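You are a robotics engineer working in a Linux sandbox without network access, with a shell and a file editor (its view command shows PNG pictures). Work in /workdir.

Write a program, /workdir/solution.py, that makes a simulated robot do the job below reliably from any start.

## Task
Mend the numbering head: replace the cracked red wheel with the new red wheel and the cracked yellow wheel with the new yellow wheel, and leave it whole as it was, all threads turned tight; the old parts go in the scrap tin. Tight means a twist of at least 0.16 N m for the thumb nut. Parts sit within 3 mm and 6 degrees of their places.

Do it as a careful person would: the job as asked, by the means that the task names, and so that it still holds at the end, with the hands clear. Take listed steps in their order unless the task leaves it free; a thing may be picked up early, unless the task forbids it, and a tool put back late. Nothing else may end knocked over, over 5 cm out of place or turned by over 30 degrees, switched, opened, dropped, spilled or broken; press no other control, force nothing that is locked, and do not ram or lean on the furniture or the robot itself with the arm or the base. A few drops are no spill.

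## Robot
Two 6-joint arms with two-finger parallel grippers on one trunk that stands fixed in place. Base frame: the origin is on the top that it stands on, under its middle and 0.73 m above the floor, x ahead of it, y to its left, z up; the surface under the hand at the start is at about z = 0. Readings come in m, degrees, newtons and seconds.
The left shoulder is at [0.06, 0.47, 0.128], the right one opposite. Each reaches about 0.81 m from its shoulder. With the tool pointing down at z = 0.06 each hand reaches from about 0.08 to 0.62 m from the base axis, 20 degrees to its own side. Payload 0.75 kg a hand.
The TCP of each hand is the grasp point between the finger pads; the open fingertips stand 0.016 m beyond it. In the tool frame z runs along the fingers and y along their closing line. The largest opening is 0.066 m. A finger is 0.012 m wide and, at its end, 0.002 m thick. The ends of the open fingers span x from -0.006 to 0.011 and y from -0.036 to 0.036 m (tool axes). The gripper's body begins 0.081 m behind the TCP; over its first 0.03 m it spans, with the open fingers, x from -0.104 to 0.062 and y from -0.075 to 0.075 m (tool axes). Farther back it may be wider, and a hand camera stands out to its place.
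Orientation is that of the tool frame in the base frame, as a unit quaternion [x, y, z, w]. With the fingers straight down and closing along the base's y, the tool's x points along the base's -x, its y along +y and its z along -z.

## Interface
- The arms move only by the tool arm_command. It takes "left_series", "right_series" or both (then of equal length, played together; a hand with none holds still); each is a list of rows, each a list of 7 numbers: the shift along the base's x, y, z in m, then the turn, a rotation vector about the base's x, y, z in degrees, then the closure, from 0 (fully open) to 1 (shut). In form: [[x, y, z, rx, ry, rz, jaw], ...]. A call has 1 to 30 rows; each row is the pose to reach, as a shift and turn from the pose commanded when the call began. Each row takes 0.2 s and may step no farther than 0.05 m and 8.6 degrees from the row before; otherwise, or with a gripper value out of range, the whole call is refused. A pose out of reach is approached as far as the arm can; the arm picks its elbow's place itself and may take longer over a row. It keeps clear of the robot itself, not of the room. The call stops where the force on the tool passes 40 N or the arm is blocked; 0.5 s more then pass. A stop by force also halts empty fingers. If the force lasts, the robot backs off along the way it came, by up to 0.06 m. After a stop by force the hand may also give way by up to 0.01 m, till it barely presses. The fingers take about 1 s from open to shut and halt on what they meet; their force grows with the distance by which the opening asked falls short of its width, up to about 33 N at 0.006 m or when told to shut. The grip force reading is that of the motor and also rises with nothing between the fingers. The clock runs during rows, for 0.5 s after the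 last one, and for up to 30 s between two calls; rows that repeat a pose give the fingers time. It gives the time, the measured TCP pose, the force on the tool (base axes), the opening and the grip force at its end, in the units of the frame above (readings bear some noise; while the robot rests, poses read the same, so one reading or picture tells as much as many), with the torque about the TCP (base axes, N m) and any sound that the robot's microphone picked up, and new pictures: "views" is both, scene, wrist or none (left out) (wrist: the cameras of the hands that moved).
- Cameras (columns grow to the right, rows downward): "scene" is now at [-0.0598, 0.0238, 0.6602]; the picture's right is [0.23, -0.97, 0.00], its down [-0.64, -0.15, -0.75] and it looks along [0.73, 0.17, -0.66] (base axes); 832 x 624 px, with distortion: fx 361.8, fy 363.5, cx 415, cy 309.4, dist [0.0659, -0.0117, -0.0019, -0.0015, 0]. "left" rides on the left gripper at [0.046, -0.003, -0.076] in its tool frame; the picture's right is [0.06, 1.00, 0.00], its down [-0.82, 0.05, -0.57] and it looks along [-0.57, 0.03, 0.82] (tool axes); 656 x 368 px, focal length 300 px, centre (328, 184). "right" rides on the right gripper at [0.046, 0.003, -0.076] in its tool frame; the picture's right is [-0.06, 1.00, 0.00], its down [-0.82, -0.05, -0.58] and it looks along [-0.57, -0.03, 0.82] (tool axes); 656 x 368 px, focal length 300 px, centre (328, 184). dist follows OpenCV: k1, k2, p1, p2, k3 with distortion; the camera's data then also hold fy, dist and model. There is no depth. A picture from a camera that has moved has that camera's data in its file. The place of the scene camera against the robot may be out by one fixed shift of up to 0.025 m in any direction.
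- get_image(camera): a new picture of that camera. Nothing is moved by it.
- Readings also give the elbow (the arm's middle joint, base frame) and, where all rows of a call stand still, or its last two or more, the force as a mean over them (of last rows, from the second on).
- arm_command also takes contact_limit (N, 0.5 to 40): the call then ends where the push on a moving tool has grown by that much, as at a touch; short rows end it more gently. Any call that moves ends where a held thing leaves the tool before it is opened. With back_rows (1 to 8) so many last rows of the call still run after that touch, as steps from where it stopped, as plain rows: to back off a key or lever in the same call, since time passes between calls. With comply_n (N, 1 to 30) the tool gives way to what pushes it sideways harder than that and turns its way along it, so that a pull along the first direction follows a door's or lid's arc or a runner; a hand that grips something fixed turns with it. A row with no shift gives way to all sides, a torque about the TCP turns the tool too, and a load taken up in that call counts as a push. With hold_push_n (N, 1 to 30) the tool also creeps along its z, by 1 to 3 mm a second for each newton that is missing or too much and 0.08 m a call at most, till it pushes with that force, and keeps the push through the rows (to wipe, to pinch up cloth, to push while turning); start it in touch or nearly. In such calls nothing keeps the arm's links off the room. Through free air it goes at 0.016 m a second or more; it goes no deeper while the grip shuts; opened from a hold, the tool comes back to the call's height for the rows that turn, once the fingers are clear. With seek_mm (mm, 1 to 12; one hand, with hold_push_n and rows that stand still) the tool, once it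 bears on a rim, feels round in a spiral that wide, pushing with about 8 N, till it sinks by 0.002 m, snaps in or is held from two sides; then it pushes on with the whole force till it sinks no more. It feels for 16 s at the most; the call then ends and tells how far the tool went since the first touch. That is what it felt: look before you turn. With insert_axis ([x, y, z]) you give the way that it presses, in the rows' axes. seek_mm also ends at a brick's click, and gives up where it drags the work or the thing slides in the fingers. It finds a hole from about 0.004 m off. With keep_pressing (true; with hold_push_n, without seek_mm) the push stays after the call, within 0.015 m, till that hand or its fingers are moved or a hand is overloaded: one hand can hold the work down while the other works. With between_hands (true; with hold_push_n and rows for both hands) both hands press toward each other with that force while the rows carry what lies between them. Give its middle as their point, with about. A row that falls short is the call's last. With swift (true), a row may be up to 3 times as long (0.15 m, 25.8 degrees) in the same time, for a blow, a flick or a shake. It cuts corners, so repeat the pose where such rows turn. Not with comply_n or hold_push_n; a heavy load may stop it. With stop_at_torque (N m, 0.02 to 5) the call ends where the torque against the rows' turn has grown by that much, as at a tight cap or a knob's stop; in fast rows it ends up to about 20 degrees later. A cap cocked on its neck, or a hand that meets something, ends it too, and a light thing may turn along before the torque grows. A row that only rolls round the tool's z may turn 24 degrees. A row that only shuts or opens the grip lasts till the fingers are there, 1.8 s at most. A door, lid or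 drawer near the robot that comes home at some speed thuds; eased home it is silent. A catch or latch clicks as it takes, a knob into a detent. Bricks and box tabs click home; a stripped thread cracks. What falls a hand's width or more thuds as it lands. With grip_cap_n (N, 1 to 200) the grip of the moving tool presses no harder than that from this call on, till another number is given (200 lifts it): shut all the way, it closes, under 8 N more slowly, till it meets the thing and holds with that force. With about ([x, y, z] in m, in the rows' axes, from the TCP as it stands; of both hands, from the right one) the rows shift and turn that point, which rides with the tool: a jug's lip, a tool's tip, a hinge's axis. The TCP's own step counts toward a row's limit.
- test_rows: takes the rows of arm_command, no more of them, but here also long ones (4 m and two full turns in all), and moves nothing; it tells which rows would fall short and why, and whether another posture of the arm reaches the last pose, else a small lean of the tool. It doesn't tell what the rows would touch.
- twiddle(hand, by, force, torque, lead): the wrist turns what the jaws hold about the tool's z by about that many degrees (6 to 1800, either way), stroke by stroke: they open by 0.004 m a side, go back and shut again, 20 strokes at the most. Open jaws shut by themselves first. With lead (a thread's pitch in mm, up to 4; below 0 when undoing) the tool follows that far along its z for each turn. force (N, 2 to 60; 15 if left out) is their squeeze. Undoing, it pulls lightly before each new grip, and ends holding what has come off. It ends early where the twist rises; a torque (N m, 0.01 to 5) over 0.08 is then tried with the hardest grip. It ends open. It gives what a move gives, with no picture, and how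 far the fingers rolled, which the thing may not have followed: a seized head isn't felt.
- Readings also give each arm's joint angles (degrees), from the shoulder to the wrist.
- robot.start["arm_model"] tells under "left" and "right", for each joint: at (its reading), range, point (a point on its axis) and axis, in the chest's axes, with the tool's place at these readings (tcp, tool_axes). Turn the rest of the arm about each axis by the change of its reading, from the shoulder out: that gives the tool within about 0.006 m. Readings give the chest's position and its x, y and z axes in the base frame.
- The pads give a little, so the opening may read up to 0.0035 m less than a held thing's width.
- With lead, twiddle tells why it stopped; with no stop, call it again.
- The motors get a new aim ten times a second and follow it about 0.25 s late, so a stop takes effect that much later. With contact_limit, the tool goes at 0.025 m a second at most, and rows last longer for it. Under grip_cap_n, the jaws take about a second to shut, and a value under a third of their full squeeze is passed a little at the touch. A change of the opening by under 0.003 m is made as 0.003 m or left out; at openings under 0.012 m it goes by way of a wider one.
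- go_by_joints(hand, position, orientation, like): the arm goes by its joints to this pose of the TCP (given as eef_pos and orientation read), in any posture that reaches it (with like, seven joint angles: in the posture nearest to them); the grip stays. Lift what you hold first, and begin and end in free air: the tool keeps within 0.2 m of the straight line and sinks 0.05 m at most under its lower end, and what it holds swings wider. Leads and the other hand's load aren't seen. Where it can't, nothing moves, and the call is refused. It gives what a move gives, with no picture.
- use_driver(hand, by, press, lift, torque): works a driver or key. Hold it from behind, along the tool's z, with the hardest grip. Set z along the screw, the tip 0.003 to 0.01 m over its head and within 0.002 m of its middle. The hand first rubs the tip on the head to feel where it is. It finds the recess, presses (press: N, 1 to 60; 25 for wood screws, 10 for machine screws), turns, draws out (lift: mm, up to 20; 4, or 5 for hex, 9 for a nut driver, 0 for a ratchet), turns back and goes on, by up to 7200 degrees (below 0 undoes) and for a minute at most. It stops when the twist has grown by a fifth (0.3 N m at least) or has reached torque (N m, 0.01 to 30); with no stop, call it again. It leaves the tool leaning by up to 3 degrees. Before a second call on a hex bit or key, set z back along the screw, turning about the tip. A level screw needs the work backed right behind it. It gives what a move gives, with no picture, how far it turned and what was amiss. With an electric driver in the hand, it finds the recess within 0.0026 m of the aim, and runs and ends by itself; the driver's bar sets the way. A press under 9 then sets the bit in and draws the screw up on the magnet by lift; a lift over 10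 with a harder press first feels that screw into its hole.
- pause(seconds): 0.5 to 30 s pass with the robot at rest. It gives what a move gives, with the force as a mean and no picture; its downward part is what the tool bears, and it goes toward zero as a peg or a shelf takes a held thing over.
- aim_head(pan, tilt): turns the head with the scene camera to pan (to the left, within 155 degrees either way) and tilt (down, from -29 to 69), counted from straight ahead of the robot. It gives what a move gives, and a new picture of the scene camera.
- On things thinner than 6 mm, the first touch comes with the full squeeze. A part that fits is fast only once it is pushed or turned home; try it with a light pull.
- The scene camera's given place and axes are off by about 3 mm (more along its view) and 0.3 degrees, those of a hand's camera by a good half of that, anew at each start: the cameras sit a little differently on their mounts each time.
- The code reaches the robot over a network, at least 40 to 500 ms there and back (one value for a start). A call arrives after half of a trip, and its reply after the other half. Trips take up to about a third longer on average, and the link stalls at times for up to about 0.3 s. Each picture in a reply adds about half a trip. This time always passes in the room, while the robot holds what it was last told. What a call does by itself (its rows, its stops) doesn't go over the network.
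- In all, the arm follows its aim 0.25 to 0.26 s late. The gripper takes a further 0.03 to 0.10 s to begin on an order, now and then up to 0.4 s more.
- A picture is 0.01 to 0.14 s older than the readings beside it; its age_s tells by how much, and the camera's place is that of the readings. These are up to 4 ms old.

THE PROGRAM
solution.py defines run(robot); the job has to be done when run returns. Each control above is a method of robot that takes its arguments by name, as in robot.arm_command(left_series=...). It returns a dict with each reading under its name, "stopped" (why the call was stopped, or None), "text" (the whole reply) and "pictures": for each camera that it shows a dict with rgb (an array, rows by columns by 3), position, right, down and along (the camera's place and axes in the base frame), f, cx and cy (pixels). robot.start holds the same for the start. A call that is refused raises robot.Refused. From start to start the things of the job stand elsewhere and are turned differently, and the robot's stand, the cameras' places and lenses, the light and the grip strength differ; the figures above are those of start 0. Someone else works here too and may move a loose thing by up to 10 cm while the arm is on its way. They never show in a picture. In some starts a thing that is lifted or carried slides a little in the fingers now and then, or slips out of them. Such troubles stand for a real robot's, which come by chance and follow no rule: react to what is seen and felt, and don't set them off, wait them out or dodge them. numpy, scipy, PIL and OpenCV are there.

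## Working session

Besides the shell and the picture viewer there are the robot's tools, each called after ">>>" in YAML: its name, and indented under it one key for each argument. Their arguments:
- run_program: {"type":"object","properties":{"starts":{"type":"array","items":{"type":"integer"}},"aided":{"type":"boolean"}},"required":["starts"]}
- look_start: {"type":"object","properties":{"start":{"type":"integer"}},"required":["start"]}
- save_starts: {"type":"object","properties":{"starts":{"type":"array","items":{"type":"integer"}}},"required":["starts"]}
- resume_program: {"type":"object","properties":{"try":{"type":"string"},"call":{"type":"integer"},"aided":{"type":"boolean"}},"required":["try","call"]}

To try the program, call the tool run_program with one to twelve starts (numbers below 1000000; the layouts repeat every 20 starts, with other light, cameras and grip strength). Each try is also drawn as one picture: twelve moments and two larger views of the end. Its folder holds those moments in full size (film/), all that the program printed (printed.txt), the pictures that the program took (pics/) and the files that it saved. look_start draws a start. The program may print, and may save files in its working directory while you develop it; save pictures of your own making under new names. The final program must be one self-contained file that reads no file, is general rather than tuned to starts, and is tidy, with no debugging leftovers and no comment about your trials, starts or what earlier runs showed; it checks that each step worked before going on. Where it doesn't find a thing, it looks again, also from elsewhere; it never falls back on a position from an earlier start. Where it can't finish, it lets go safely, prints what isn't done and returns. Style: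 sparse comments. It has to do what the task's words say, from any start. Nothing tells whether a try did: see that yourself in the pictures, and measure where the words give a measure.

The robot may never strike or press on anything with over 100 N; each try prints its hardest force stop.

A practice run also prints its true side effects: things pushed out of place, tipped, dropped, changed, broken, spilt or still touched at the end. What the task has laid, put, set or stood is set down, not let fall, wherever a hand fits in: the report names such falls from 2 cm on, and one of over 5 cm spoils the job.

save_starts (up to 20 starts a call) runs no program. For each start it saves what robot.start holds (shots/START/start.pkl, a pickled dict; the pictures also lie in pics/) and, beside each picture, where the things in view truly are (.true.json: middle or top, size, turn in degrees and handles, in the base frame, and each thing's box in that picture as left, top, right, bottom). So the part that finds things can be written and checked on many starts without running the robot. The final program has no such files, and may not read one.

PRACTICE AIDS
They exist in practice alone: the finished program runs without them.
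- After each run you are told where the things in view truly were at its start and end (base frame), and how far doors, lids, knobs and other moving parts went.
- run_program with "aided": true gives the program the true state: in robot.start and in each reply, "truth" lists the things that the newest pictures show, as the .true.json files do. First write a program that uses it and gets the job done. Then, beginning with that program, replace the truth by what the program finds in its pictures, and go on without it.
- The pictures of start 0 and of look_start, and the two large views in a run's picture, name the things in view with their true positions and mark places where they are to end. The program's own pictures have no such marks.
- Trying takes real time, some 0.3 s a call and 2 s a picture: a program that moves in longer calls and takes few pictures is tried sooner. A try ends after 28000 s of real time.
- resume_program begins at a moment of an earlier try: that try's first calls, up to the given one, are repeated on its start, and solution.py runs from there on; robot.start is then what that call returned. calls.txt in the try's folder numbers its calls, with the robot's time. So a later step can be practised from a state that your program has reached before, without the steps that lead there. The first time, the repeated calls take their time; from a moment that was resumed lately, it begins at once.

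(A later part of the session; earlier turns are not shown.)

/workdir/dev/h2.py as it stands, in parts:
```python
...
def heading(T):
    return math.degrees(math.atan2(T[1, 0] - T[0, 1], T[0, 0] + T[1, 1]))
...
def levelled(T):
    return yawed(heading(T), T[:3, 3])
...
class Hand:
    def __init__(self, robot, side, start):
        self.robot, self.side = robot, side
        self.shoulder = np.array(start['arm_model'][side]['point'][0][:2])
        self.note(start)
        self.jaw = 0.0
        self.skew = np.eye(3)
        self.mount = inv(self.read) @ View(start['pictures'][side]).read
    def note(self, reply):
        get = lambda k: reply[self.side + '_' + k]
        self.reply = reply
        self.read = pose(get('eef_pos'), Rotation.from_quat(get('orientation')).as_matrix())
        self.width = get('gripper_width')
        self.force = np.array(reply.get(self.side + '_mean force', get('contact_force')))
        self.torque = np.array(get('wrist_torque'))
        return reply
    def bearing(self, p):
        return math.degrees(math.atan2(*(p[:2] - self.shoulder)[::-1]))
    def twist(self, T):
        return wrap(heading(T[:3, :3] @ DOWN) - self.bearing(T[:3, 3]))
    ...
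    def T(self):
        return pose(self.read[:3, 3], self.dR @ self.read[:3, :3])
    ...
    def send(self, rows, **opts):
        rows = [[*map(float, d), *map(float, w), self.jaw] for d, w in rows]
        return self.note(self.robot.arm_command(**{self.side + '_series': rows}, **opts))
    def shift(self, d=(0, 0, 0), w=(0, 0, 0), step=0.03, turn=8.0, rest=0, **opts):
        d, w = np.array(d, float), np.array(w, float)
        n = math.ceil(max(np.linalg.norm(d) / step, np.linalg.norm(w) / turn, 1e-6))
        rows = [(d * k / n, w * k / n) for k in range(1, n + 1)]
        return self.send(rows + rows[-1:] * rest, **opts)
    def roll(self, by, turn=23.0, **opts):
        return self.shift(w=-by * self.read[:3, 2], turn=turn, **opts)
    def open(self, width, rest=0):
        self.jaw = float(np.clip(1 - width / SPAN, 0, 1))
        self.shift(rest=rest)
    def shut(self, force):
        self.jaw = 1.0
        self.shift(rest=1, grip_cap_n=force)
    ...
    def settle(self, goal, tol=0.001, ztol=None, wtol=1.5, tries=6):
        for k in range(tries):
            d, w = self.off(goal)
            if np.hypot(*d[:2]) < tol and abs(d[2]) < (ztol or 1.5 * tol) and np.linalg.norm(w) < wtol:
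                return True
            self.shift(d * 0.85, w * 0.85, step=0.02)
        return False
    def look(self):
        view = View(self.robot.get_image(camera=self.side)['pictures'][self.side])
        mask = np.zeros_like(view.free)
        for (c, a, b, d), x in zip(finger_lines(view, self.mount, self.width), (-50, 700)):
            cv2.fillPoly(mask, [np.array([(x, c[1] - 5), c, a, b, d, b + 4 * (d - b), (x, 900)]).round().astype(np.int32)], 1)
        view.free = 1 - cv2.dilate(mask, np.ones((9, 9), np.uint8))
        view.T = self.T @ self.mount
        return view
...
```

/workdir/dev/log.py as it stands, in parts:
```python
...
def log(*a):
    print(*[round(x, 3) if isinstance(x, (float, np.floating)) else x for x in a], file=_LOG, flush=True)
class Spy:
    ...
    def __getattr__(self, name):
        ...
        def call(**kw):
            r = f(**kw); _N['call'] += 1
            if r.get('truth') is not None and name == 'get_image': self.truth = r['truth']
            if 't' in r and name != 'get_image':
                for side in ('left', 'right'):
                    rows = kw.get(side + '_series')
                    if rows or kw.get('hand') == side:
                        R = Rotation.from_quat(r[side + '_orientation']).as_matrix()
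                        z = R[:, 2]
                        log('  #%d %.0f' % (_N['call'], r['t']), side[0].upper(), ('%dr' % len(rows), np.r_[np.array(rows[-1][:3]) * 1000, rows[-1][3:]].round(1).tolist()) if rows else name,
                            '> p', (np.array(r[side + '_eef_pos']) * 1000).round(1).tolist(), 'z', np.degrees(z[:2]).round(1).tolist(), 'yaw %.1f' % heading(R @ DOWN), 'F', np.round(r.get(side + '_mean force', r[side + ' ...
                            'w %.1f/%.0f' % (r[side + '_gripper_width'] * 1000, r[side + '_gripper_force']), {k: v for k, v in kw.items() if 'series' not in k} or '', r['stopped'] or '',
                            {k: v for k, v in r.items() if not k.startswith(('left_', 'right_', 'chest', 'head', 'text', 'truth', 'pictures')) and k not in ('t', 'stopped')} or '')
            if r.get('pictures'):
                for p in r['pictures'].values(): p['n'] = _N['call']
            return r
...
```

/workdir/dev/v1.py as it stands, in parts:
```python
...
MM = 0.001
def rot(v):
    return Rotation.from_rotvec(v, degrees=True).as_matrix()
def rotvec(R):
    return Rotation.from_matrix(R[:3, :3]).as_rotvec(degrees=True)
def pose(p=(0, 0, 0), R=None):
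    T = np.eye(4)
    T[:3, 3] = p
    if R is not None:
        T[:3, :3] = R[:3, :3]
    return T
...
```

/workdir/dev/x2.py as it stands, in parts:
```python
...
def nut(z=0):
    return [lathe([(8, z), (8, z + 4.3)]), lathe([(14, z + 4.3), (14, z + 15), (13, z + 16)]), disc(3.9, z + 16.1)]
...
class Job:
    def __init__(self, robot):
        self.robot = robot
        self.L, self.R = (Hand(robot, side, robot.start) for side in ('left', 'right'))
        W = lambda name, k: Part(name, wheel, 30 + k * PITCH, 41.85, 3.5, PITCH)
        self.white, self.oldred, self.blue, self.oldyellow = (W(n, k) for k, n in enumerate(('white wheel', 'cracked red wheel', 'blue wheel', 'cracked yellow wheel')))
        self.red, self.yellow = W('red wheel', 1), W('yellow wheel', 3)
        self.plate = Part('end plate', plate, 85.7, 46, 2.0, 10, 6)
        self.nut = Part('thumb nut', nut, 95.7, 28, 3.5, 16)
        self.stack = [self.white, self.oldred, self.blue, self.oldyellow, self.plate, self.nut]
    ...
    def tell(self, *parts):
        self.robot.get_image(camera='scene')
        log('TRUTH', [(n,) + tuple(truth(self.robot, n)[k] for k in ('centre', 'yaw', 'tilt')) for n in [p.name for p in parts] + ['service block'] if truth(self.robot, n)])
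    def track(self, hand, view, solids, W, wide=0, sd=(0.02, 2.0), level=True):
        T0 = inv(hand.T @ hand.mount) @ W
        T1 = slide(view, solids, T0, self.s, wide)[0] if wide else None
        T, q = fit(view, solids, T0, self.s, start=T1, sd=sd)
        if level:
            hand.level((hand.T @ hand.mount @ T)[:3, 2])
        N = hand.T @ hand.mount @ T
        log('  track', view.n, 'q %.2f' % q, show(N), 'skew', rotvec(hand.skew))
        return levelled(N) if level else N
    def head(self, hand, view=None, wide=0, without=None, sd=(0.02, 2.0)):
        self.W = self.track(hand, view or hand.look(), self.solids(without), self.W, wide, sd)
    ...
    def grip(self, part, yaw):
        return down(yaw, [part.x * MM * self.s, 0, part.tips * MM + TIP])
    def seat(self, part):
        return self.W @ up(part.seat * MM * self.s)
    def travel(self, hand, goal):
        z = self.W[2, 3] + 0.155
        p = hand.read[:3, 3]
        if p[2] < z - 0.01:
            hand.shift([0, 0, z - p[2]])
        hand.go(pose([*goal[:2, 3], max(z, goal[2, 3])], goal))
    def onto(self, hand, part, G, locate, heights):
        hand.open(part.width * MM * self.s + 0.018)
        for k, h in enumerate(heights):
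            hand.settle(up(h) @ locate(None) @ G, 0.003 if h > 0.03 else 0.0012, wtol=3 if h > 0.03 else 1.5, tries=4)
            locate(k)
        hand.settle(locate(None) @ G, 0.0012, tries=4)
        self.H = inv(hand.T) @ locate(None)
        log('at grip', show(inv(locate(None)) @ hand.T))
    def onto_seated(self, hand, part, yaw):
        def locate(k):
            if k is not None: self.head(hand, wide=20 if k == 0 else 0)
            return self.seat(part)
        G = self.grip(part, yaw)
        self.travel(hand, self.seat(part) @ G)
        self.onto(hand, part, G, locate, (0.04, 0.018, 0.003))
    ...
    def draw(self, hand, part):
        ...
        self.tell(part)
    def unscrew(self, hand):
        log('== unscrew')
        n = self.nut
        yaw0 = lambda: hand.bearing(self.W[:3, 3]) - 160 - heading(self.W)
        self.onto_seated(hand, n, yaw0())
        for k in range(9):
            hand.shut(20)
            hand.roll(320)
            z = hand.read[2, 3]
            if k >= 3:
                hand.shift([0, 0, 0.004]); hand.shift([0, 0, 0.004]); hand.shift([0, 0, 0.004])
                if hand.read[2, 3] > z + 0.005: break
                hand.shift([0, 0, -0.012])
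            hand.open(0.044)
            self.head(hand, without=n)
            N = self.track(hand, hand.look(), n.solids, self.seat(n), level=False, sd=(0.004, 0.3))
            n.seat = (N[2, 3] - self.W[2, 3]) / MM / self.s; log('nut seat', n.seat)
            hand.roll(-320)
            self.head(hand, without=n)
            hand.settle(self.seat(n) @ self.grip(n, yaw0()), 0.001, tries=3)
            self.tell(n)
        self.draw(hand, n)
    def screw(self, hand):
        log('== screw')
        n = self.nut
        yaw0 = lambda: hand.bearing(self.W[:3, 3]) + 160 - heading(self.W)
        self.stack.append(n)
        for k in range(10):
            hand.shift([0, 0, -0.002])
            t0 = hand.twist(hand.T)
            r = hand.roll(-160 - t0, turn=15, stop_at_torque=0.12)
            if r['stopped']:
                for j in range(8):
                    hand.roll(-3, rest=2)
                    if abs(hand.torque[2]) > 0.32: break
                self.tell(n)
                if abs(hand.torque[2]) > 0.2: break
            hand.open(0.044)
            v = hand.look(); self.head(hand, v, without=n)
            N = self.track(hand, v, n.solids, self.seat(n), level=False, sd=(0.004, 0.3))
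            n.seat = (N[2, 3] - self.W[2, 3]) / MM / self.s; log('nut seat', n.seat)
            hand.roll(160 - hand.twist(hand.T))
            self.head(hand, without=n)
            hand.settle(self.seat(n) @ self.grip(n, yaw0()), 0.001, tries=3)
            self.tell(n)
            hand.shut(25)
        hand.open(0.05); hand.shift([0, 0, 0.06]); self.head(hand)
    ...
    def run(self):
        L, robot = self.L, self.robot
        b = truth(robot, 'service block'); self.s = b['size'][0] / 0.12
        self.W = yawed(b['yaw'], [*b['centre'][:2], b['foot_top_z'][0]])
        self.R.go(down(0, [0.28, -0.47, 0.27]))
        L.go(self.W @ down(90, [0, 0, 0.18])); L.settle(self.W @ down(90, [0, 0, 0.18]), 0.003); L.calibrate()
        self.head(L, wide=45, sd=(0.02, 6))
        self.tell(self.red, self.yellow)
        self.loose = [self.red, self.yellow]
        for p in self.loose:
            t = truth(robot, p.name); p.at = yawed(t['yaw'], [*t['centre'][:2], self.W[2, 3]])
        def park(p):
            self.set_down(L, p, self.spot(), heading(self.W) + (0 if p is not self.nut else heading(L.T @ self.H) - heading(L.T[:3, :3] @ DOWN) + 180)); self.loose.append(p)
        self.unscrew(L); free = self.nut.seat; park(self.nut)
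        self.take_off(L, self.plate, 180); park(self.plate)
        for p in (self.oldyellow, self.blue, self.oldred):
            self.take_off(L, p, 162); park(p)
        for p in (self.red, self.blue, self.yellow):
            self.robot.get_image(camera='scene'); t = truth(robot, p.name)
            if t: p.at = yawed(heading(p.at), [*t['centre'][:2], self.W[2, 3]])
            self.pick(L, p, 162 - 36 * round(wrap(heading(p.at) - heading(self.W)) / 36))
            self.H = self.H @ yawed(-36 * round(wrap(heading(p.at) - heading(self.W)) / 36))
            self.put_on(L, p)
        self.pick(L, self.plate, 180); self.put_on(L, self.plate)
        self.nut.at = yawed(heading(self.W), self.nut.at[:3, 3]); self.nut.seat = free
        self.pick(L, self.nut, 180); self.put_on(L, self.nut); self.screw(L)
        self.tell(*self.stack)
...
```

```bash
cd /workdir; ls runs/010_start1 | head; head -75 runs/010_start1/log.txt | cut -c1-250
```

```text
calls.txt
film
film.png
log.txt
pics
printed.txt
solution.py
v
  #1 3 R ('12r', [-6.5, -470.5, 44.4, 1.1, -0.6, -0.6, 0.0]) > p [279.8, -467.2, 275.9] z [-0.6, 1.1] yaw -0.2 F [0.6, 0.5, 0.3] Tz 0.0 w 65.9/0   {"right joints allow a turn about the tool's z of": [170.0, -170.0]}
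  #2 6 L ('7r', [-17.4, -242.3, -71.5, -0.3, -1.2, 3.0, 0.0]) > p [339.5, 154.9, 181.5] z [-0.0, 0.9] yaw 2.6 F [-1.1, 2.0, -1.5] Tz -0.03 w 65.9/0   {"left joints allow a turn about the tool's z of": [220.0, -120.0]}
  #3 6 L ('1r', [1.3, -5.0, 3.8, -0.8, -0.0, 0.3, 0.0]) > p [342.1, 150.1, 185.6] z [0.3, 0.2] yaw 3.4 F [-2.3, 2.2, -0.7] Tz -0.05 w 65.9/0   {"left joints allow a turn about the tool's z of": [220.0, -120.0]}
mount [-0.49  1.84  1.06] 0.082
  track 5 q 0.75 [344.5, 152.9, 6.6, 0.0, -0.0, -85.4] skew [ 0.31 -0.69 -0.  ]
TRUTH [('red wheel', [0.378, 0.26, 0.013], -123.0, 0), ('yellow wheel', [0.333, 0.478, 0.013], 148.0, 0), ('service block', [0.341, 0.149, 0.058], -87.0, 0)]
== unscrew
  #7 10 L ('9r', [0.0, 0.0, 0.0, 1.1, 0.8, -187.5, 0.0]) > p [341.8, 147.6, 187.2] z [-1.2, 2.3] yaw 176.8 F [-0.6, 1.4, -1.4] Tz 0.07 w 65.9/0   {"left joints allow a turn about the tool's z of": [40.0, -310.0]}
  #8 12 L ('4r', [2.7, 5.3, -25.6, -2.4, 0.1, -24.9, 0.0]) > p [344.1, 148.4, 155.4] z [-1.3, 0.8] yaw 150.9 F [1.9, -2.8, 0.5] Tz -0.03 w 65.9/0   {"left joints allow a turn about the tool's z of": [10.0, -330.0]}
  #9 13 L ('1r', [0.0, 0.0, 0.0, 0.0, 0.0, 0.0, 0.3]) > p [344.3, 148.5, 155.0] z [-1.2, 0.7] yaw 150.7 F [1.6, -2.5, 0.2] Tz 0.02 w 45.0/0   {"left joints allow a turn about the tool's z of": [10.0, -330.0]}
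  #10 13 L ('1r', [0.2, 3.8, 3.0, -0.3, -0.5, 1.0, 0.3]) > p [344.7, 151.7, 158.2] z [-1.0, 0.4] yaw 151.2 F [1.6, -2.5, 1.5] Tz -0.01 w 45.0/0   {"left joints allow a turn about the tool's z of": [10.0, -330.0]}
  track 11 q 0.71 [341.8, 151.2, 7.0, -0.0, 0.0, -86.1] skew [ 0.21 -0.33 -0.  ]
  #12 15 L ('1r', [-2.5, -0.4, -18.0, -0.2, -0.5, 0.1, 0.3]) > p [344.4, 153.1, 140.9] z [-0.4, -0.0] yaw 151.8 F [2.2, -2.6, 0.8] Tz -0.01 w 45.0/0   {"left joints allow a turn about the tool's z of": [10.0, -330.0]}
  #13 16 L ('1r', [-2.2, -1.6, -3.3, 0.1, 0.0, -0.4, 0.3]) > p [343.2, 152.9, 139.1] z [-0.3, 0.1] yaw 151.9 F [2.6, -2.1, -0.1] Tz -0.03 w 45.0/0   {"left joints allow a turn about the tool's z of": [10.0, -330.0]}
  #14 17 L ('1r', [-1.2, -1.5, -1.8, 0.0, 0.0, -0.5, 0.3]) > p [340.5, 151.2, 137.9] z [-0.3, 0.1] yaw 151.5 F [2.1, -1.9, 0.7] Tz 0.03 w 45.0/0   {"left joints allow a turn about the tool's z of": [10.0, -330.0]}
  #15 17 L ('1r', [1.1, -0.0, -0.8, 0.0, 0.0, -0.2, 0.3]) > p [340.4, 151.3, 137.4] z [-0.3, 0.1] yaw 151.4 F [1.1, -2.7, 0.3] Tz 0.06 w 45.0/0   {"left joints allow a turn about the tool's z of": [10.0, -330.0]}
  track 16 q 0.70 [341.5, 151.5, 6.8, 0.0, -0.0, -85.8] skew [ 0.17 -0.49  0.  ]
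  #17 19 L ('1r', [0.9, 0.2, -13.2, 0.1, 0.1, 0.1, 0.3]) > p [340.9, 150.6, 130.2] z [0.1, -0.4] yaw 151.1 F [1.1, 0.7, 0.5] Tz 0.04 w 45.0/0   {"left joints allow a turn about the tool's z of": [10.0, -330.0]}
  #18 20 L ('1r', [0.5, 0.8, -7.1, 0.6, 0.5, 0.3, 0.3]) > p [341.2, 150.5, 124.3] z [-0.1, -0.1] yaw 151.1 F [1.1, -1.1, 0.5] Tz 0.05 w 45.0/0   {"left joints allow a turn about the tool's z of": [10.0, -330.0]}
  #19 20 L ('1r', [0.2, 0.9, -2.1, 0.3, 0.3, 0.3, 0.3]) > p [339.9, 151.5, 121.0] z [-0.7, 0.5] yaw 151.0 F [-1.3, 1.6, 0.1] Tz 0.01 w 45.0/0   {"left joints allow a turn about the tool's z of": [10.0, -330.0]}
  #20 21 L ('1r', [1.3, 0.0, 0.7, -0.2, -0.2, 0.4, 0.3]) > p [340.4, 152.5, 119.5] z [-0.9, 0.7] yaw 151.2 F [-1.6, 0.3, 0.1] Tz 0.0 w 45.0/0   {"left joints allow a turn about the tool's z of": [10.0, -330.0]}
  track 21 q 0.70 [341.2, 152.3, 7.1, 0.0, -0.0, -85.4] skew [ 0.51 -0.81 -0.  ]
at grip [-0.3, -0.8, 19.9, -0.4, 0.1, -123.4]
  #22 23 L ('2r', [0.0, 0.0, 0.0, 0.0, 0.0, 0.0, 1.0]) > p [341.3, 152.0, 119.4] z [-0.8, 0.4] yaw 151.4 F [-0.9, 0.5, -0.3] Tz -0.08 w 26.2/19 {'grip_cap_n': 20}  {"left joints allow a turn about the tool's z of": [10.0, -330.0]}
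  #23 27 L ('14r', [0.0, 0.0, 0.0, 4.6, -2.5, 320.0, 1.0]) > p [341.9, 154.3, 120.8] z [-2.1, 0.3] yaw 111.2 F [-2.4, 2.6, 7.2] Tz -0.02 w 25.3/18   {"left joints allow a turn about the tool's z of": [330.0, -10.0]}
  #24 28 L ('1r', [0.0, 0.0, 0.0, 0.0, 0.0, 0.0, 0.3]) > p [344.1, 153.4, 120.3] z [-1.3, 0.1] yaw 112.0 F [0.1, -0.2, 1.5] Tz -0.03 w 44.3/0   {"left joints allow a turn about the tool's z of": [330.0, -10.0]}
  track 25 q 0.71 [342.3, 151.9, 7.7, -0.0, 0.0, -85.5] skew [ 0.4  -0.35 -0.  ]
  track 26 q 0.77 [341.6, 153.0, 99.2, 0.0, 0.0, -85.5] skew [ 0.4  -0.35 -0.  ]
nut seat 94.613
  #27 32 L ('14r', [0.0, 0.0, 0.0, -7.5, 0.4, -319.9, 0.3]) > p [346.0, 158.6, 115.7] z [-1.6, 1.8] yaw 152.9 F [0.3, 2.5, 1.1] Tz 0.18 w 45.0/3   {"left joints allow a turn about the tool's z of": [10.0, -330.0]}
  track 28 q 0.67 [343.2, 151.6, 7.4, 0.0, -0.0, -85.9] skew [ 1.16 -1.14 -0.  ]
  #29 34 L ('1r', [-2.4, -6.0, 2.3, -1.5, 0.1, -1.1, 0.3]) > p [346.0, 158.5, 115.7] z [-1.8, 1.4] yaw 152.3 F [-0.3, 7.5, 3.6] Tz 0.23 w 45.1/3   {"left joints allow a turn about the tool's z of": [10.0, -330.0]}
  #30 34 L ('1r', [-2.4, -5.9, 2.3, -1.1, -0.1, -0.6, 0.3]) > p [345.9, 156.0, 117.8] z [-1.7, 0.3] yaw 152.2 F [-0.7, 7.7, 2.5] Tz 0.23 w 45.4/4   {"left joints allow a turn about the tool's z of": [10.0, -330.0]}
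  #31 35 L ('1r', [-2.3, -3.8, 0.5, -0.2, -0.1, -0.5, 0.3]) > p [346.2, 155.6, 117.8] z [-1.5, 0.3] yaw 151.9 F [1.5, 9.6, 2.1] Tz 0.19 w 45.8/4   {"left joints allow a turn about the tool's z of": [10.0, -330.0]}
TRUTH [('thumb nut', [0.343, 0.146, 0.109], 178.0, 1), ('service block', [0.343, 0.147, 0.059], -89.0, 1)]
  #33 38 L ('2r', [0.0, 0.0, 0.0, 0.0, 0.0, 0.0, 1.0]) > p [344.3, 149.5, 118.1] z [-1.1, -0.7] yaw 151.2 F [1.5, 6.0, -0.0] Tz 0.03 w 26.1/18 {'grip_cap_n': 20}  {"left joints allow a turn about the tool's z of": [10.0, -330.0]}
  #34 42 L ('14r', [0.0, 0.0, 0.0, 6.2, 3.7, 319.9, 1.0]) > p [327.6, 135.7, 124.4] z [-4.0, -1.2] yaw 108.6 F [-6.8, 3.6, 6.6] Tz -0.09 w 25.3/18   {"left joints allow a turn about the tool's z of": [330.0, -10.0]}
  #35 43 L ('1r', [0.0, 0.0, 0.0, 0.0, 0.0, 0.0, 0.3]) > p [333.8, 134.5, 123.9] z [-2.9, -2.1] yaw 108.9 F [-1.4, -0.6, 1.6] Tz -0.03 w 44.5/0   {"left joints allow a turn about the tool's z of": [330.0, -10.0]}
  track 36 q 0.27 [343.1, 151.2, 5.7, -0.0, -0.0, -87.2] skew [ 0.58 -1.84  0.01]
  track 37 q 0.29 [344.7, 151.0, 98.0, 0.0, -0.0, -87.2] skew [ 0.58 -1.84  0.01]
nut seat 95.492
  #38 47 L ('14r', [0.0, 0.0, 0.0, -16.4, -11.9, -319.4, 0.3]) > p [337.4, 137.2, 118.7] z [-2.7, -0.8] yaw 150.5 F [0.4, -1.3, -0.4] Tz 0.0 w 44.2/0   {"left joints allow a turn about the tool's z of": [10.0, -330.0]}
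  track 39 q 0.34 [344.1, 152.0, 5.5, 0.0, 0.0, -87.4] skew [ 1.64 -1.97 -0.01]
  #40 48 L ('1r', [5.7, 12.6, -1.2, 1.1, -0.2, 1.1, 0.3]) > p [337.7, 140.5, 117.6] z [-2.8, -0.6] yaw 150.1 F [3.4, -6.6, 0.0] Tz 0.06 w 44.6/2   {"left joints allow a turn about the tool's z of": [10.0, -330.0]}
  #41 49 L ('1r', [5.4, 9.8, -0.3, 0.9, -0.2, 1.4, 0.3]) > p [336.1, 143.1, 119.1] z [-2.4, -0.3] yaw 150.5 F [1.3, -10.9, -0.8] Tz 0.12 w 45.4/4   {"left joints allow a turn about the tool's z of": [10.0, -330.0]}
  #42 50 L ('1r', [6.8, 7.6, -1.5, 0.7, 0.1, 1.1, 0.3]) > p [336.4, 143.9, 119.5] z [-2.6, -0.3] yaw 150.8 F [-0.9, -11.7, 2.4] Tz 0.12 w 45.9/6   {"left joints allow a turn about the tool's z of": [10.0, -330.0]}
TRUTH [('thumb nut', [0.321, 0.137, 0.11], 86.0, 1), ('service block', [0.321, 0.136, 0.06], -64.0, 1)]
  #44 53 L ('2r', [0.0, 0.0, 0.0, 0.0, 0.0, 0.0, 1.0]) > p [336.9, 142.9, 124.4] z [-2.4, -1.0] yaw 151.0 F [-1.4, -12.3, 4.1] Tz 0.16 w 20.6/18 {'grip_cap_n': 20}  {"left joints allow a turn about the tool's z of": [10.0, -330.0]}
  #45 54 L ('14r', [0.0, 0.0, 0.0, 13.4, 5.8, 319.7, 1.0]) > p [350.9, 166.9, 122.3] z [-4.6, 0.9] yaw -119.7 F [-0.4, 1.5, -1.1] Tz -0.03 w 0.0/0  stopped in row 4 (left hand): the held thing left the tool; the commanded pose is now the measured one
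  #46 56 L ('1r', [0.0, 0.0, 0.0, 0.0, 0.0, 0.0, 0.3]) > p [351.3, 166.9, 122.3] z [-4.4, 0.9] yaw -119.7 F [-0.2, 0.1, -0.3] Tz 0.01 w 44.2/0   {"left joints allow a turn about the tool's z of": [100.0, -250.0]}
  track 47 q 0.30 [344.6, 151.1, 4.8, -0.0, 0.0, -87.7] skew [ 1.72 -1.27 -0.02]
  track 48 q 0.36 [344.4, 151.2, 98.6, -0.0, -0.0, -87.7] skew [ 1.72 -1.27 -0.02]
nut seat 96.986
  #49 58 L ('14r', [0.0, 0.0, 0.0, -24.4, 5.1, -319.0, 0.3]) > p [350.4, 168.5, 123.5] z [-6.1, 1.2] yaw 141.4 F [-2.0, 1.6, -0.1] Tz 0.05 w 44.2/0   {'left hand out of reach, approached as far as the arm can': 'row 5 (row 5: joint 6 at its end (1 is
  track 50 q 0.28 [343.9, 150.2, 2.2, -0.0, -0.0, -86.3] skew [ 0.82 -0.94 -0.01]
  #51 60 L ('2r', [-5.5, -15.5, -6.8, -0.3, -4.3, 8.7, 0.3]) > p [357.8, 159.5, 122.0] z [-0.9, 0.1] yaw 150.6 F [4.5, 2.5, 8.6] Tz -0.05 w 43.5/0   {"left joints allow a turn about the tool's z of": [10.0, -330.0]}
  #52 61 L ('1r', [-11.8, -7.9, -5.6, 0.0, 0.3, 0.9, 0.3]) > p [355.7, 153.2, 121.1] z [0.3, -0.8] yaw 152.8 F [10.9, -2.0, 9.0] Tz 0.15 w 43.4/0   {"left joints allow a turn about the tool's z of": [10.0, -330.0]}
  #53 62 L ('1r', [-10.0, -2.5, -4.8, 0.8, 1.3, -1.0, 0.3]) > p [354.6, 151.7, 121.5] z [0.4, -0.9] yaw 152.7 F [13.2, -2.2, 13.2] Tz 0.27 w 43.4/0   {"left joints allow a turn about the tool's z of": [10.0, -330.0]}
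TRUTH [('thumb nut', [0.323, 0.134, 0.109], 88.0, 1), ('service block', [0.323, 0.134, 0.059], -61.0, 1)]
  #55 64 L ('2r', [0.0, 0.0, 0.0, 0.0, 0.0, 0.0, 1.0]) > p [345.0, 144.5, 121.2] z [-0.2, -0.7] yaw 151.2 F [12.7, -4.2, 11.6] Tz 0.11 w 0.2/0 {'grip_cap_n': 20}  {"left joints allow a turn about the tool's z of": [10.0, -330.0]}
  #56 68 L ('14r', [0.0, 0.0, 0.0, 1.0, 3.7, 320.0, 1.0]) > p [339.0, 159.2, 115.0] z [-0.7, 3.7] yaw 110.3 F [2.3, 11.4, 10.8] Tz -0.06 w 0.0/26   {"left joints allow a turn about the tool's z of": [330.0, -10.0]}
  #57 69 L ('1r', [0.0, 0.0, 4.0, 0.0, 0.0, 0.0, 1.0]) > p [339.6, 158.4, 114.9] z [-0.7, 3.7] yaw 110.8 F [3.5, 10.9, 5.6] Tz -0.02 w 0.0/26   {"left joints allow a turn about the tool's z of": [330.0, -10.0]}
  #58 70 L ('1r', [0.0, 0.0, 4.0, 0.0, 0.0, 0.0, 1.0]) > p [338.7, 157.4, 115.8] z [-1.2, 3.7] yaw 111.0 F [1.7, 7.3, 1.3] Tz -0.05 w 0.0/25   {"left joints allow a turn about the tool's z of": [330.0, -10.0]}
  #59 70 L ('1r', [0.0, 0.0, 4.0, 0.0, 0.0, 0.0, 1.0]) > p [336.7, 156.1, 117.1] z [-1.4, 3.8] yaw 110.9 F [2.1, 7.0, -0.4] Tz -0.01 w 0.0/26   {"left joints allow a turn about the tool's z of": [330.0, -10.0]}
  #60 71 L ('1r', [0.0, 0.0, -12.0, 0.0, 0.0, 0.0, 1.0]) > p [340.7, 151.7, 115.8] z [-0.4, 2.6] yaw 110.8 F [5.6, 5.1, 6.8] Tz 0.08 w 0.0/26   {"left joints allow a turn about the tool's z of": [330.0, -10.0]}
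  #61 73 L ('1r', [0.0, 0.0, 0.0, 0.0, 0.0, 0.0, 0.3]) > p [355.7, 158.4, 119.0] z [1.1, 2.1] yaw 112.4 F [6.8, -0.5, 3.4] Tz 0.13 w 42.9/0   {"left joints allow a turn about the tool's z of": [330.0, -10.0]}
  track 62 q 0.25 [343.3, 149.6, 2.9, -0.0, 0.0, -84.4] skew [ 0.87 -0.88 -0.01]
  track 63 q 0.42 [342.8, 147.8, 98.6, -0.0, 0.0, -84.4] skew [ 0.87 -0.88 -0.01]
nut seat 99.012
  #64 78 L ('14r', [0.0, 0.0, 0.0, 6.4, 11.9, -319.7, 0.3]) > p [335.6, 141.5, 115.8] z [0.8, -0.4] yaw 151.4 F [5.3, -1.9, 4.8] Tz 0.24 w 43.8/0   {"left joints allow a turn about the tool's z of": [10.0, -330.0]}
  track 65 q 0.27 [342.8, 149.5, 2.1, -0.0, 0.0, -84.3] skew [ 0.85 -0.5  -0.02]
  #66 79 L ('1r', [6.1, 6.8, 1.3, 0.2, 1.5, 0.0, 0.3]) > p [338.6, 149.9, 113.4] z [-1.0, 0.6] yaw 150.6 F [5.0, -1.0, 1.9] Tz 0.25 w 43.7/0   {"left joints allow a turn about the tool's z of": [10.0, -330.0]}
  #67 80 L ('1r', [3.6, -0.3, 3.3, -0.7, -0.0, 0.8, 0.3]) > p [340.6, 151.8, 112.8] z [-1.4, 0.4] yaw 151.0 F [4.3, -0.1, 0.1] Tz 0.16 w 43.5/0   {"left joints allow a turn about the tool's z of": [10.0, -330.0]}
  #68 81 L ('1r', [1.9, -1.9, 3.8, -0.5, -0.4, 0.4, 0.3]) > p [341.6, 152.0, 114.1] z [-1.8, 0.3] yaw 151.1 F [2.8, 3.5, 0.0] Tz 0.1 w 43.4/0   {"left joints allow a turn about the tool's z of": [10.0, -330.0]}
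TRUTH [('thumb nut', [0.297, 0.12, 0.114], 49.0, 15), ('service block', [0.309, 0.127, 0.066], -62.0, 15)]
```

```bash
cd /workdir; python - <<'E'
s=open('dev/h2.py').read()
s=s.replace("""        self.note(start)
        self.jaw = 0.0""","""        self.note(start)
        self.aim = self.read.copy()
        self.jaw = 0.0""")
s=s.replace("""        rows = [[*map(float, d), *map(float, w), self.jaw] for d, w in rows]
        return self.note(self.robot.arm_command(**{self.side + '_series': rows}, **opts))
""","""        series = [[*map(float, d), *map(float, w), self.jaw] for d, w in rows]
        reply = self.note(self.robot.arm_command(**{self.side + '_series': series}, **opts))
        d, w = rows[-1]
        self.aim = self.read.copy() if reply['stopped'] else pose(self.aim[:3, 3] + d, rot(w) @ self.aim[:3, :3])
        log('       aim-read', (self.aim - self.read)[:3, 3] / MM, rotvec(self.aim[:3, :3] @ self.read[:3, :3].T))
        return reply
    def anchor(self, T):
        self.note(self.robot.go_by_joints(hand=self.side, position=T[:3, 3].tolist(), orientation=Rotation.from_matrix(T[:3, :3]).as_quat().tolist(), like=list(self.reply[self.side + '_joint angles'])))
        self.aim = T.copy()
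        log('       aim-read', (self.aim - self.read)[:3, 3] / MM, rotvec(self.aim[:3, :3] @ self.read[:3, :3].T))
""")
s=s.replace("""    def roll(self, by, turn=23.0, **opts):
        return self.shift(w=-by * self.read[:3, 2], turn=turn, **opts)""","""    def roll(self, by, turn=23.0, **opts):
        return self.shift(w=-by * self.aim[:3, 2], turn=turn, **opts)""")
open('dev/h2.py','w').write(s)
s=open('dev/log.py').read()
s=s.replace("'truth', 'pictures'))","'truth', 'pictures', 'left joints', 'right joints'))")
open('dev/log.py','w').write(s)
s=open('dev/x2.py').read()
s=s.replace("""        return levelled(N) if level else N
""","""        if q < 0.45: raise RuntimeError('lost')
        return levelled(N) if level else N
""")
a=s.index("    def unscrew("); b=s.index("    def screw(")
s=s[:a]+'''    def unscrew(self, hand):
        log('== unscrew')
        n = self.nut
        yaw0 = lambda: hand.bearing(self.W[:3, 3]) - 160 - heading(self.W)
        self.travel(hand, self.seat(n) @ self.grip(n, yaw0()))
        hand.anchor(hand.read)
        for by in (160, 160, -160, -160): hand.roll(by)
        self.onto_seated(hand, n, yaw0())
        for k in range(8):
            hand.shut(20)
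            if hand.width < 0.023: raise RuntimeError('grip')
            hand.roll(320)
            z = hand.read[2, 3]
            if k >= 4:
                hand.shift([0, 0, 0.004]); hand.shift([0, 0, 0.004]); hand.shift([0, 0, 0.004])
                if hand.read[2, 3] > z + 0.005: break
                hand.shift([0, 0, -0.012])
            hand.open(0.038)
            hand.roll(-160 - hand.twist(hand.T))
            v = hand.look()
            self.head(hand, v, without=n, wide=10)
            N = self.track(hand, v, n.solids, self.seat(n), level=False, sd=(0.004, 0.3))
            n.seat = (N[2, 3] - self.W[2, 3]) / MM / self.s; log('nut seat', n.seat)
            hand.settle(self.seat(n) @ self.grip(n, yaw0()), 0.001, tries=3)
            self.tell(n)
        self.draw(hand, n)
'''+s[b:]
s=s.replace("nut, 95.7, 28, 3.5, 16)","nut, 95.7, 28, 5.5, 16)").replace("hand.open(part.width * MM * self.s + 0.018)","hand.open(part.width * MM * self.s + (0.012 if part is self.nut else 0.018))")
s=s.replace("free = self.nut.seat; park(self.nut)\n","free = self.nut.seat; park(self.nut)\n        return\n")
open('dev/x2.py','w').write(s)
E
cat dev/v1.py dev/h2.py dev/log.py dev/x2.py > solution.py; python -c "import solution"; rm -f log.txt; grep -h "stopped in" runs/010_start*/log.txt | sed 's/.*stopped in/stopped in/' | sed 's/[0-9.]\+/N/g' | sort | uniq -c | sort -rn | head
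```

```text
    104 stopped in row N (left hand)': 'the force on the tool passed its limit at N N (the readings are from after the stop); the commanded pose is now the measured one'}
     14 stopped in row N (left hand)': 'the arm was blocked; the commanded pose is now the measured one'}
      8 stopped in row N (left hand)': 'the torque grew by the amount asked; the commanded pose is now the measured one'}
      8 stopped in row N (left hand)': "the force on the tool changed by as much as was asked; the commanded pose now lies on the row's line, as far along as the tool got"}
      3 stopped in row N (left hand)': 'the held thing left the tool; the commanded pose is now the measured one'}
```

>>> run_program:
  starts: [0,1]
  aided: true

```text
start 0: the program ran to its end; ended at 107 s after 83 calls; force stops 0; side effects: none; picture: runs/011_start0/film.png
truly, at the start (base frame, m): white wheel middle [0.35, 0.026, 0.047], turned -95.0 degrees; red wheel middle [0.379, 0.148, 0.018], turned -86.0 degrees; blue wheel middle [0.35, 0.026, 0.073], turned -95.0 degrees; yellow wheel middle [0.493, 0.319, 0.018], turned 40.0 degrees; end plate middle [0.35, 0.019, 0.098], turned -95.0 degrees; thumb nut middle [0.35, 0.026, 0.111], turned -95.0 degrees; cracked red wheel middle [0.35, 0.026, 0.06], turned -95.0 degrees; cracked yellow wheel middle [0.35, 0.026, 0.086], turned -95.0 degrees; scrap tin top [0.386, -0.185, 0.015], turned -95.0 degrees; scrap tin middle [0.386, -0.185, 0.022], turned -95.0 degrees; service block middle [0.35, 0.026, 0.063], turned -95.0 degrees; grey baize board middle [0.35, 0.026, 0.005], turned -95.0 degrees; leaflet middle [0.594, -0.156, 0.131], turned -91.0 degrees; sleeve heat sealer bar middle [0.628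, 0.228, 0.096], turned to -0.0 degrees (shut 0.0, open 24.0); sleeve heat sealer middle [0.617, 0.229, 0.038], turned -95.0 degrees; library seal press lever middle [0.339, 0.484, 0.132], turned to -0.0 degrees (shut 0.0, open 26.0)
truly, at the end (base frame, m): white wheel middle [0.353, 0.028, 0.047], turned -91.0 degrees; red wheel middle [0.379, 0.148, 0.018], turned -86.0 degrees; blue wheel middle [0.353, 0.028, 0.073], turned -91.0 degrees; yellow wheel middle [0.493, 0.319, 0.018], turned 40.0 degrees; end plate middle [0.352, 0.02, 0.098], turned -92.0 degrees; thumb nut middle [0.353, 0.028, 0.116], turned 29.0 degrees; cracked red wheel middle [0.353, 0.028, 0.06], turned -91.0 degrees; cracked yellow wheel middle [0.353, 0.028, 0.086], turned -91.0 degrees; scrap tin top [0.386, -0.185, 0.015], turned -95.0 degrees; library seal press middle [0.366, 0.482, 0.05], turned -95.0 degrees; numbering press knob middle [0.26, -0.663, 0.075], turned to -0.0 degrees (shut 0.0, open 18.0); service block middle [0.353, 0.028, 0.063], turned -92.0 degrees; grey baize board middle [0.35, 0.026, 0.005], turned -95.0 degrees; postage printer print key middle [0.543, -0.477, 0.13], slid to -0.0 (shut 0.0, open 0.003); numbering press middle [0.263, -0.664, 0.043], turned -95.0 degrees; postage printer middle [0.556, -0.478, 0.062], turned -95.0 degrees
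truly, parts that move: sleeve heat sealer bar turns from 0 (shut) to 24 (open) degrees: -0 at the start, -0 to -0 on the way, -0 at the end; library seal press lever turns from 0 (shut) to 26 (open) degrees: -0 at the start, -0 to -0 on the way, -0 at the end; postage printer print key slides from 0 (shut) to 3 (open) mm: -0 at the start, -0 to -0 on the way, -0 at the end; numbering press knob turns from 0 (shut) to 18 (open) degrees: -0 at the start, -0 to -0 on the way, -0 at the end
ng(self.W) + (0 if p is not self.nut else heading(L.T @ self.H) - heading(L.T[:3, :3] @ DOWN) + 180)); self.loose.append(p)
    ~~~~~~~~~~~~~^^^^^^^^^^^^^^^^^^^^^^^^^^^^^^^^^^^^^^^^^^^^^^^^^^^^^^^^^^^^^^^^^^^^^^^^^^^^^^^^^^^^^^^^^^^^^^^^^^^^^^^^^^^^^^^^^^^^^^^^^^^^^^
  File "solution.py", line 434, in set_down
    part.at = self.track(hand, hand.look(), part.solids, part.at, 12)
              ~~~~~~~~~~^^^^^^^^^^^^^^^^^^^^^^^^^^^^^^^^^^^^^^^^^^^^^
  File "solution.py", line 367, in track
    if q < 0.45: raise RuntimeError('lost')
                 ^^^^^^^^^^^^^^^^^^^^^^^^^^
RuntimeError: lost

start 1: the program ran to its end; ended at 142 s after 108 calls; force stops 0; side effects: none; picture: runs/011_start1/film.png
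truly, at the start (base frame, m): white wheel middle [0.341, 0.149, 0.042], turned -87.0 degrees; red wheel middle [0.378, 0.26, 0.013], turned -123.0 degrees; blue wheel middle [0.341, 0.149, 0.069], turned -87.0 degrees; yellow wheel middle [0.333, 0.478, 0.013], turned 148.0 degrees; end plate middle [0.342, 0.141, 0.094], turned -87.0 degrees; thumb nut middle [0.341, 0.149, 0.107], turned -87.0 degrees; cracked red wheel middle [0.341, 0.149, 0.055], turned -87.0 degrees; cracked yellow wheel middle [0.341, 0.149, 0.082], turned -87.0 degrees; scrap tin top [0.401, -0.05, 0.01], turned -87.0 degrees; scrap tin middle [0.401, -0.05, 0.018], turned -87.0 degrees; library seal press lever middle [0.27, 0.601, 0.128], turned to -0.0 degrees (shut 0.0, open 26.0); service block middle [0.341, 0.149, 0.058], turned -87.0 degrees; grey baize board middle [0.341, 0.149, 0.001], turned -87.0 degrees; sleeve heat sealer bar middle [0.59, 0.386, 0.091], turned to -0.0 degrees (shut 0.0, open 24.0); library seal press seal die middle [0.297, 0.603, 0.054], slid to -0.0 (shut 0.0, open 0.016); sleeve heat sealer middle [0.58, 0.385, 0.033], turned -87.0 degrees
truly, at the end (base frame, m): white wheel middle [0.338, 0.148, 0.042], turned -91.0 degrees; red wheel middle [0.378, 0.26, 0.013], turned -123.0 degrees; blue wheel middle [0.338, 0.148, 0.069], turned -91.0 degrees; yellow wheel middle [0.333, 0.478, 0.013], turned 148.0 degrees; end plate middle [0.338, 0.14, 0.094], turned -91.0 degrees; thumb nut middle [0.254, 0.345, 0.014], turned -57.0 degrees; cracked red wheel middle [0.338, 0.148, 0.055], turned -91.0 degrees; cracked yellow wheel middle [0.338, 0.148, 0.082], turned -91.0 degrees; scrap tin top [0.401, -0.05, 0.01], turned -87.0 degrees; service block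 middle [0.338, 0.148, 0.058], turned -91.0 degrees; grey baize board middle [0.341, 0.149, 0.001], turned -87.0 degrees; numbering press knob middle [0.342, -0.546, 0.07], turned to -0.0 degrees (shut 0.0, open 18.0); library seal press seal die middle [0.297, 0.603, 0.054], slid to -0.0 (shut 0.0, open 0.016); library seal press lever middle [0.27, 0.601, 0.128], turned to -0.0 degrees (shut 0.0, open 26.0); library seal press middle [0.297, 0.603, 0.045], turned -87.0 degrees; numbering press middle [0.346, -0.546, 0.038], turned -87.0 degrees
truly, parts that move: library seal press lever turns from 0 (shut) to 26 (open) degrees: -0 at the start, -0 to -0 on the way, -0 at the end; sleeve heat sealer bar turns from 0 (shut) to 24 (open) degrees: -0 at the start, -0 to -0 on the way, -0 at the end; library seal press seal die slides from 0 (shut) to 16 (open) mm: -0 at the start, -0 to -0 on the way, -0 at the end; numbering press knob turns from 0 (shut) to 18 (open) degrees: -0 at the start, -0 to -0 on the way, -0 at the end
```

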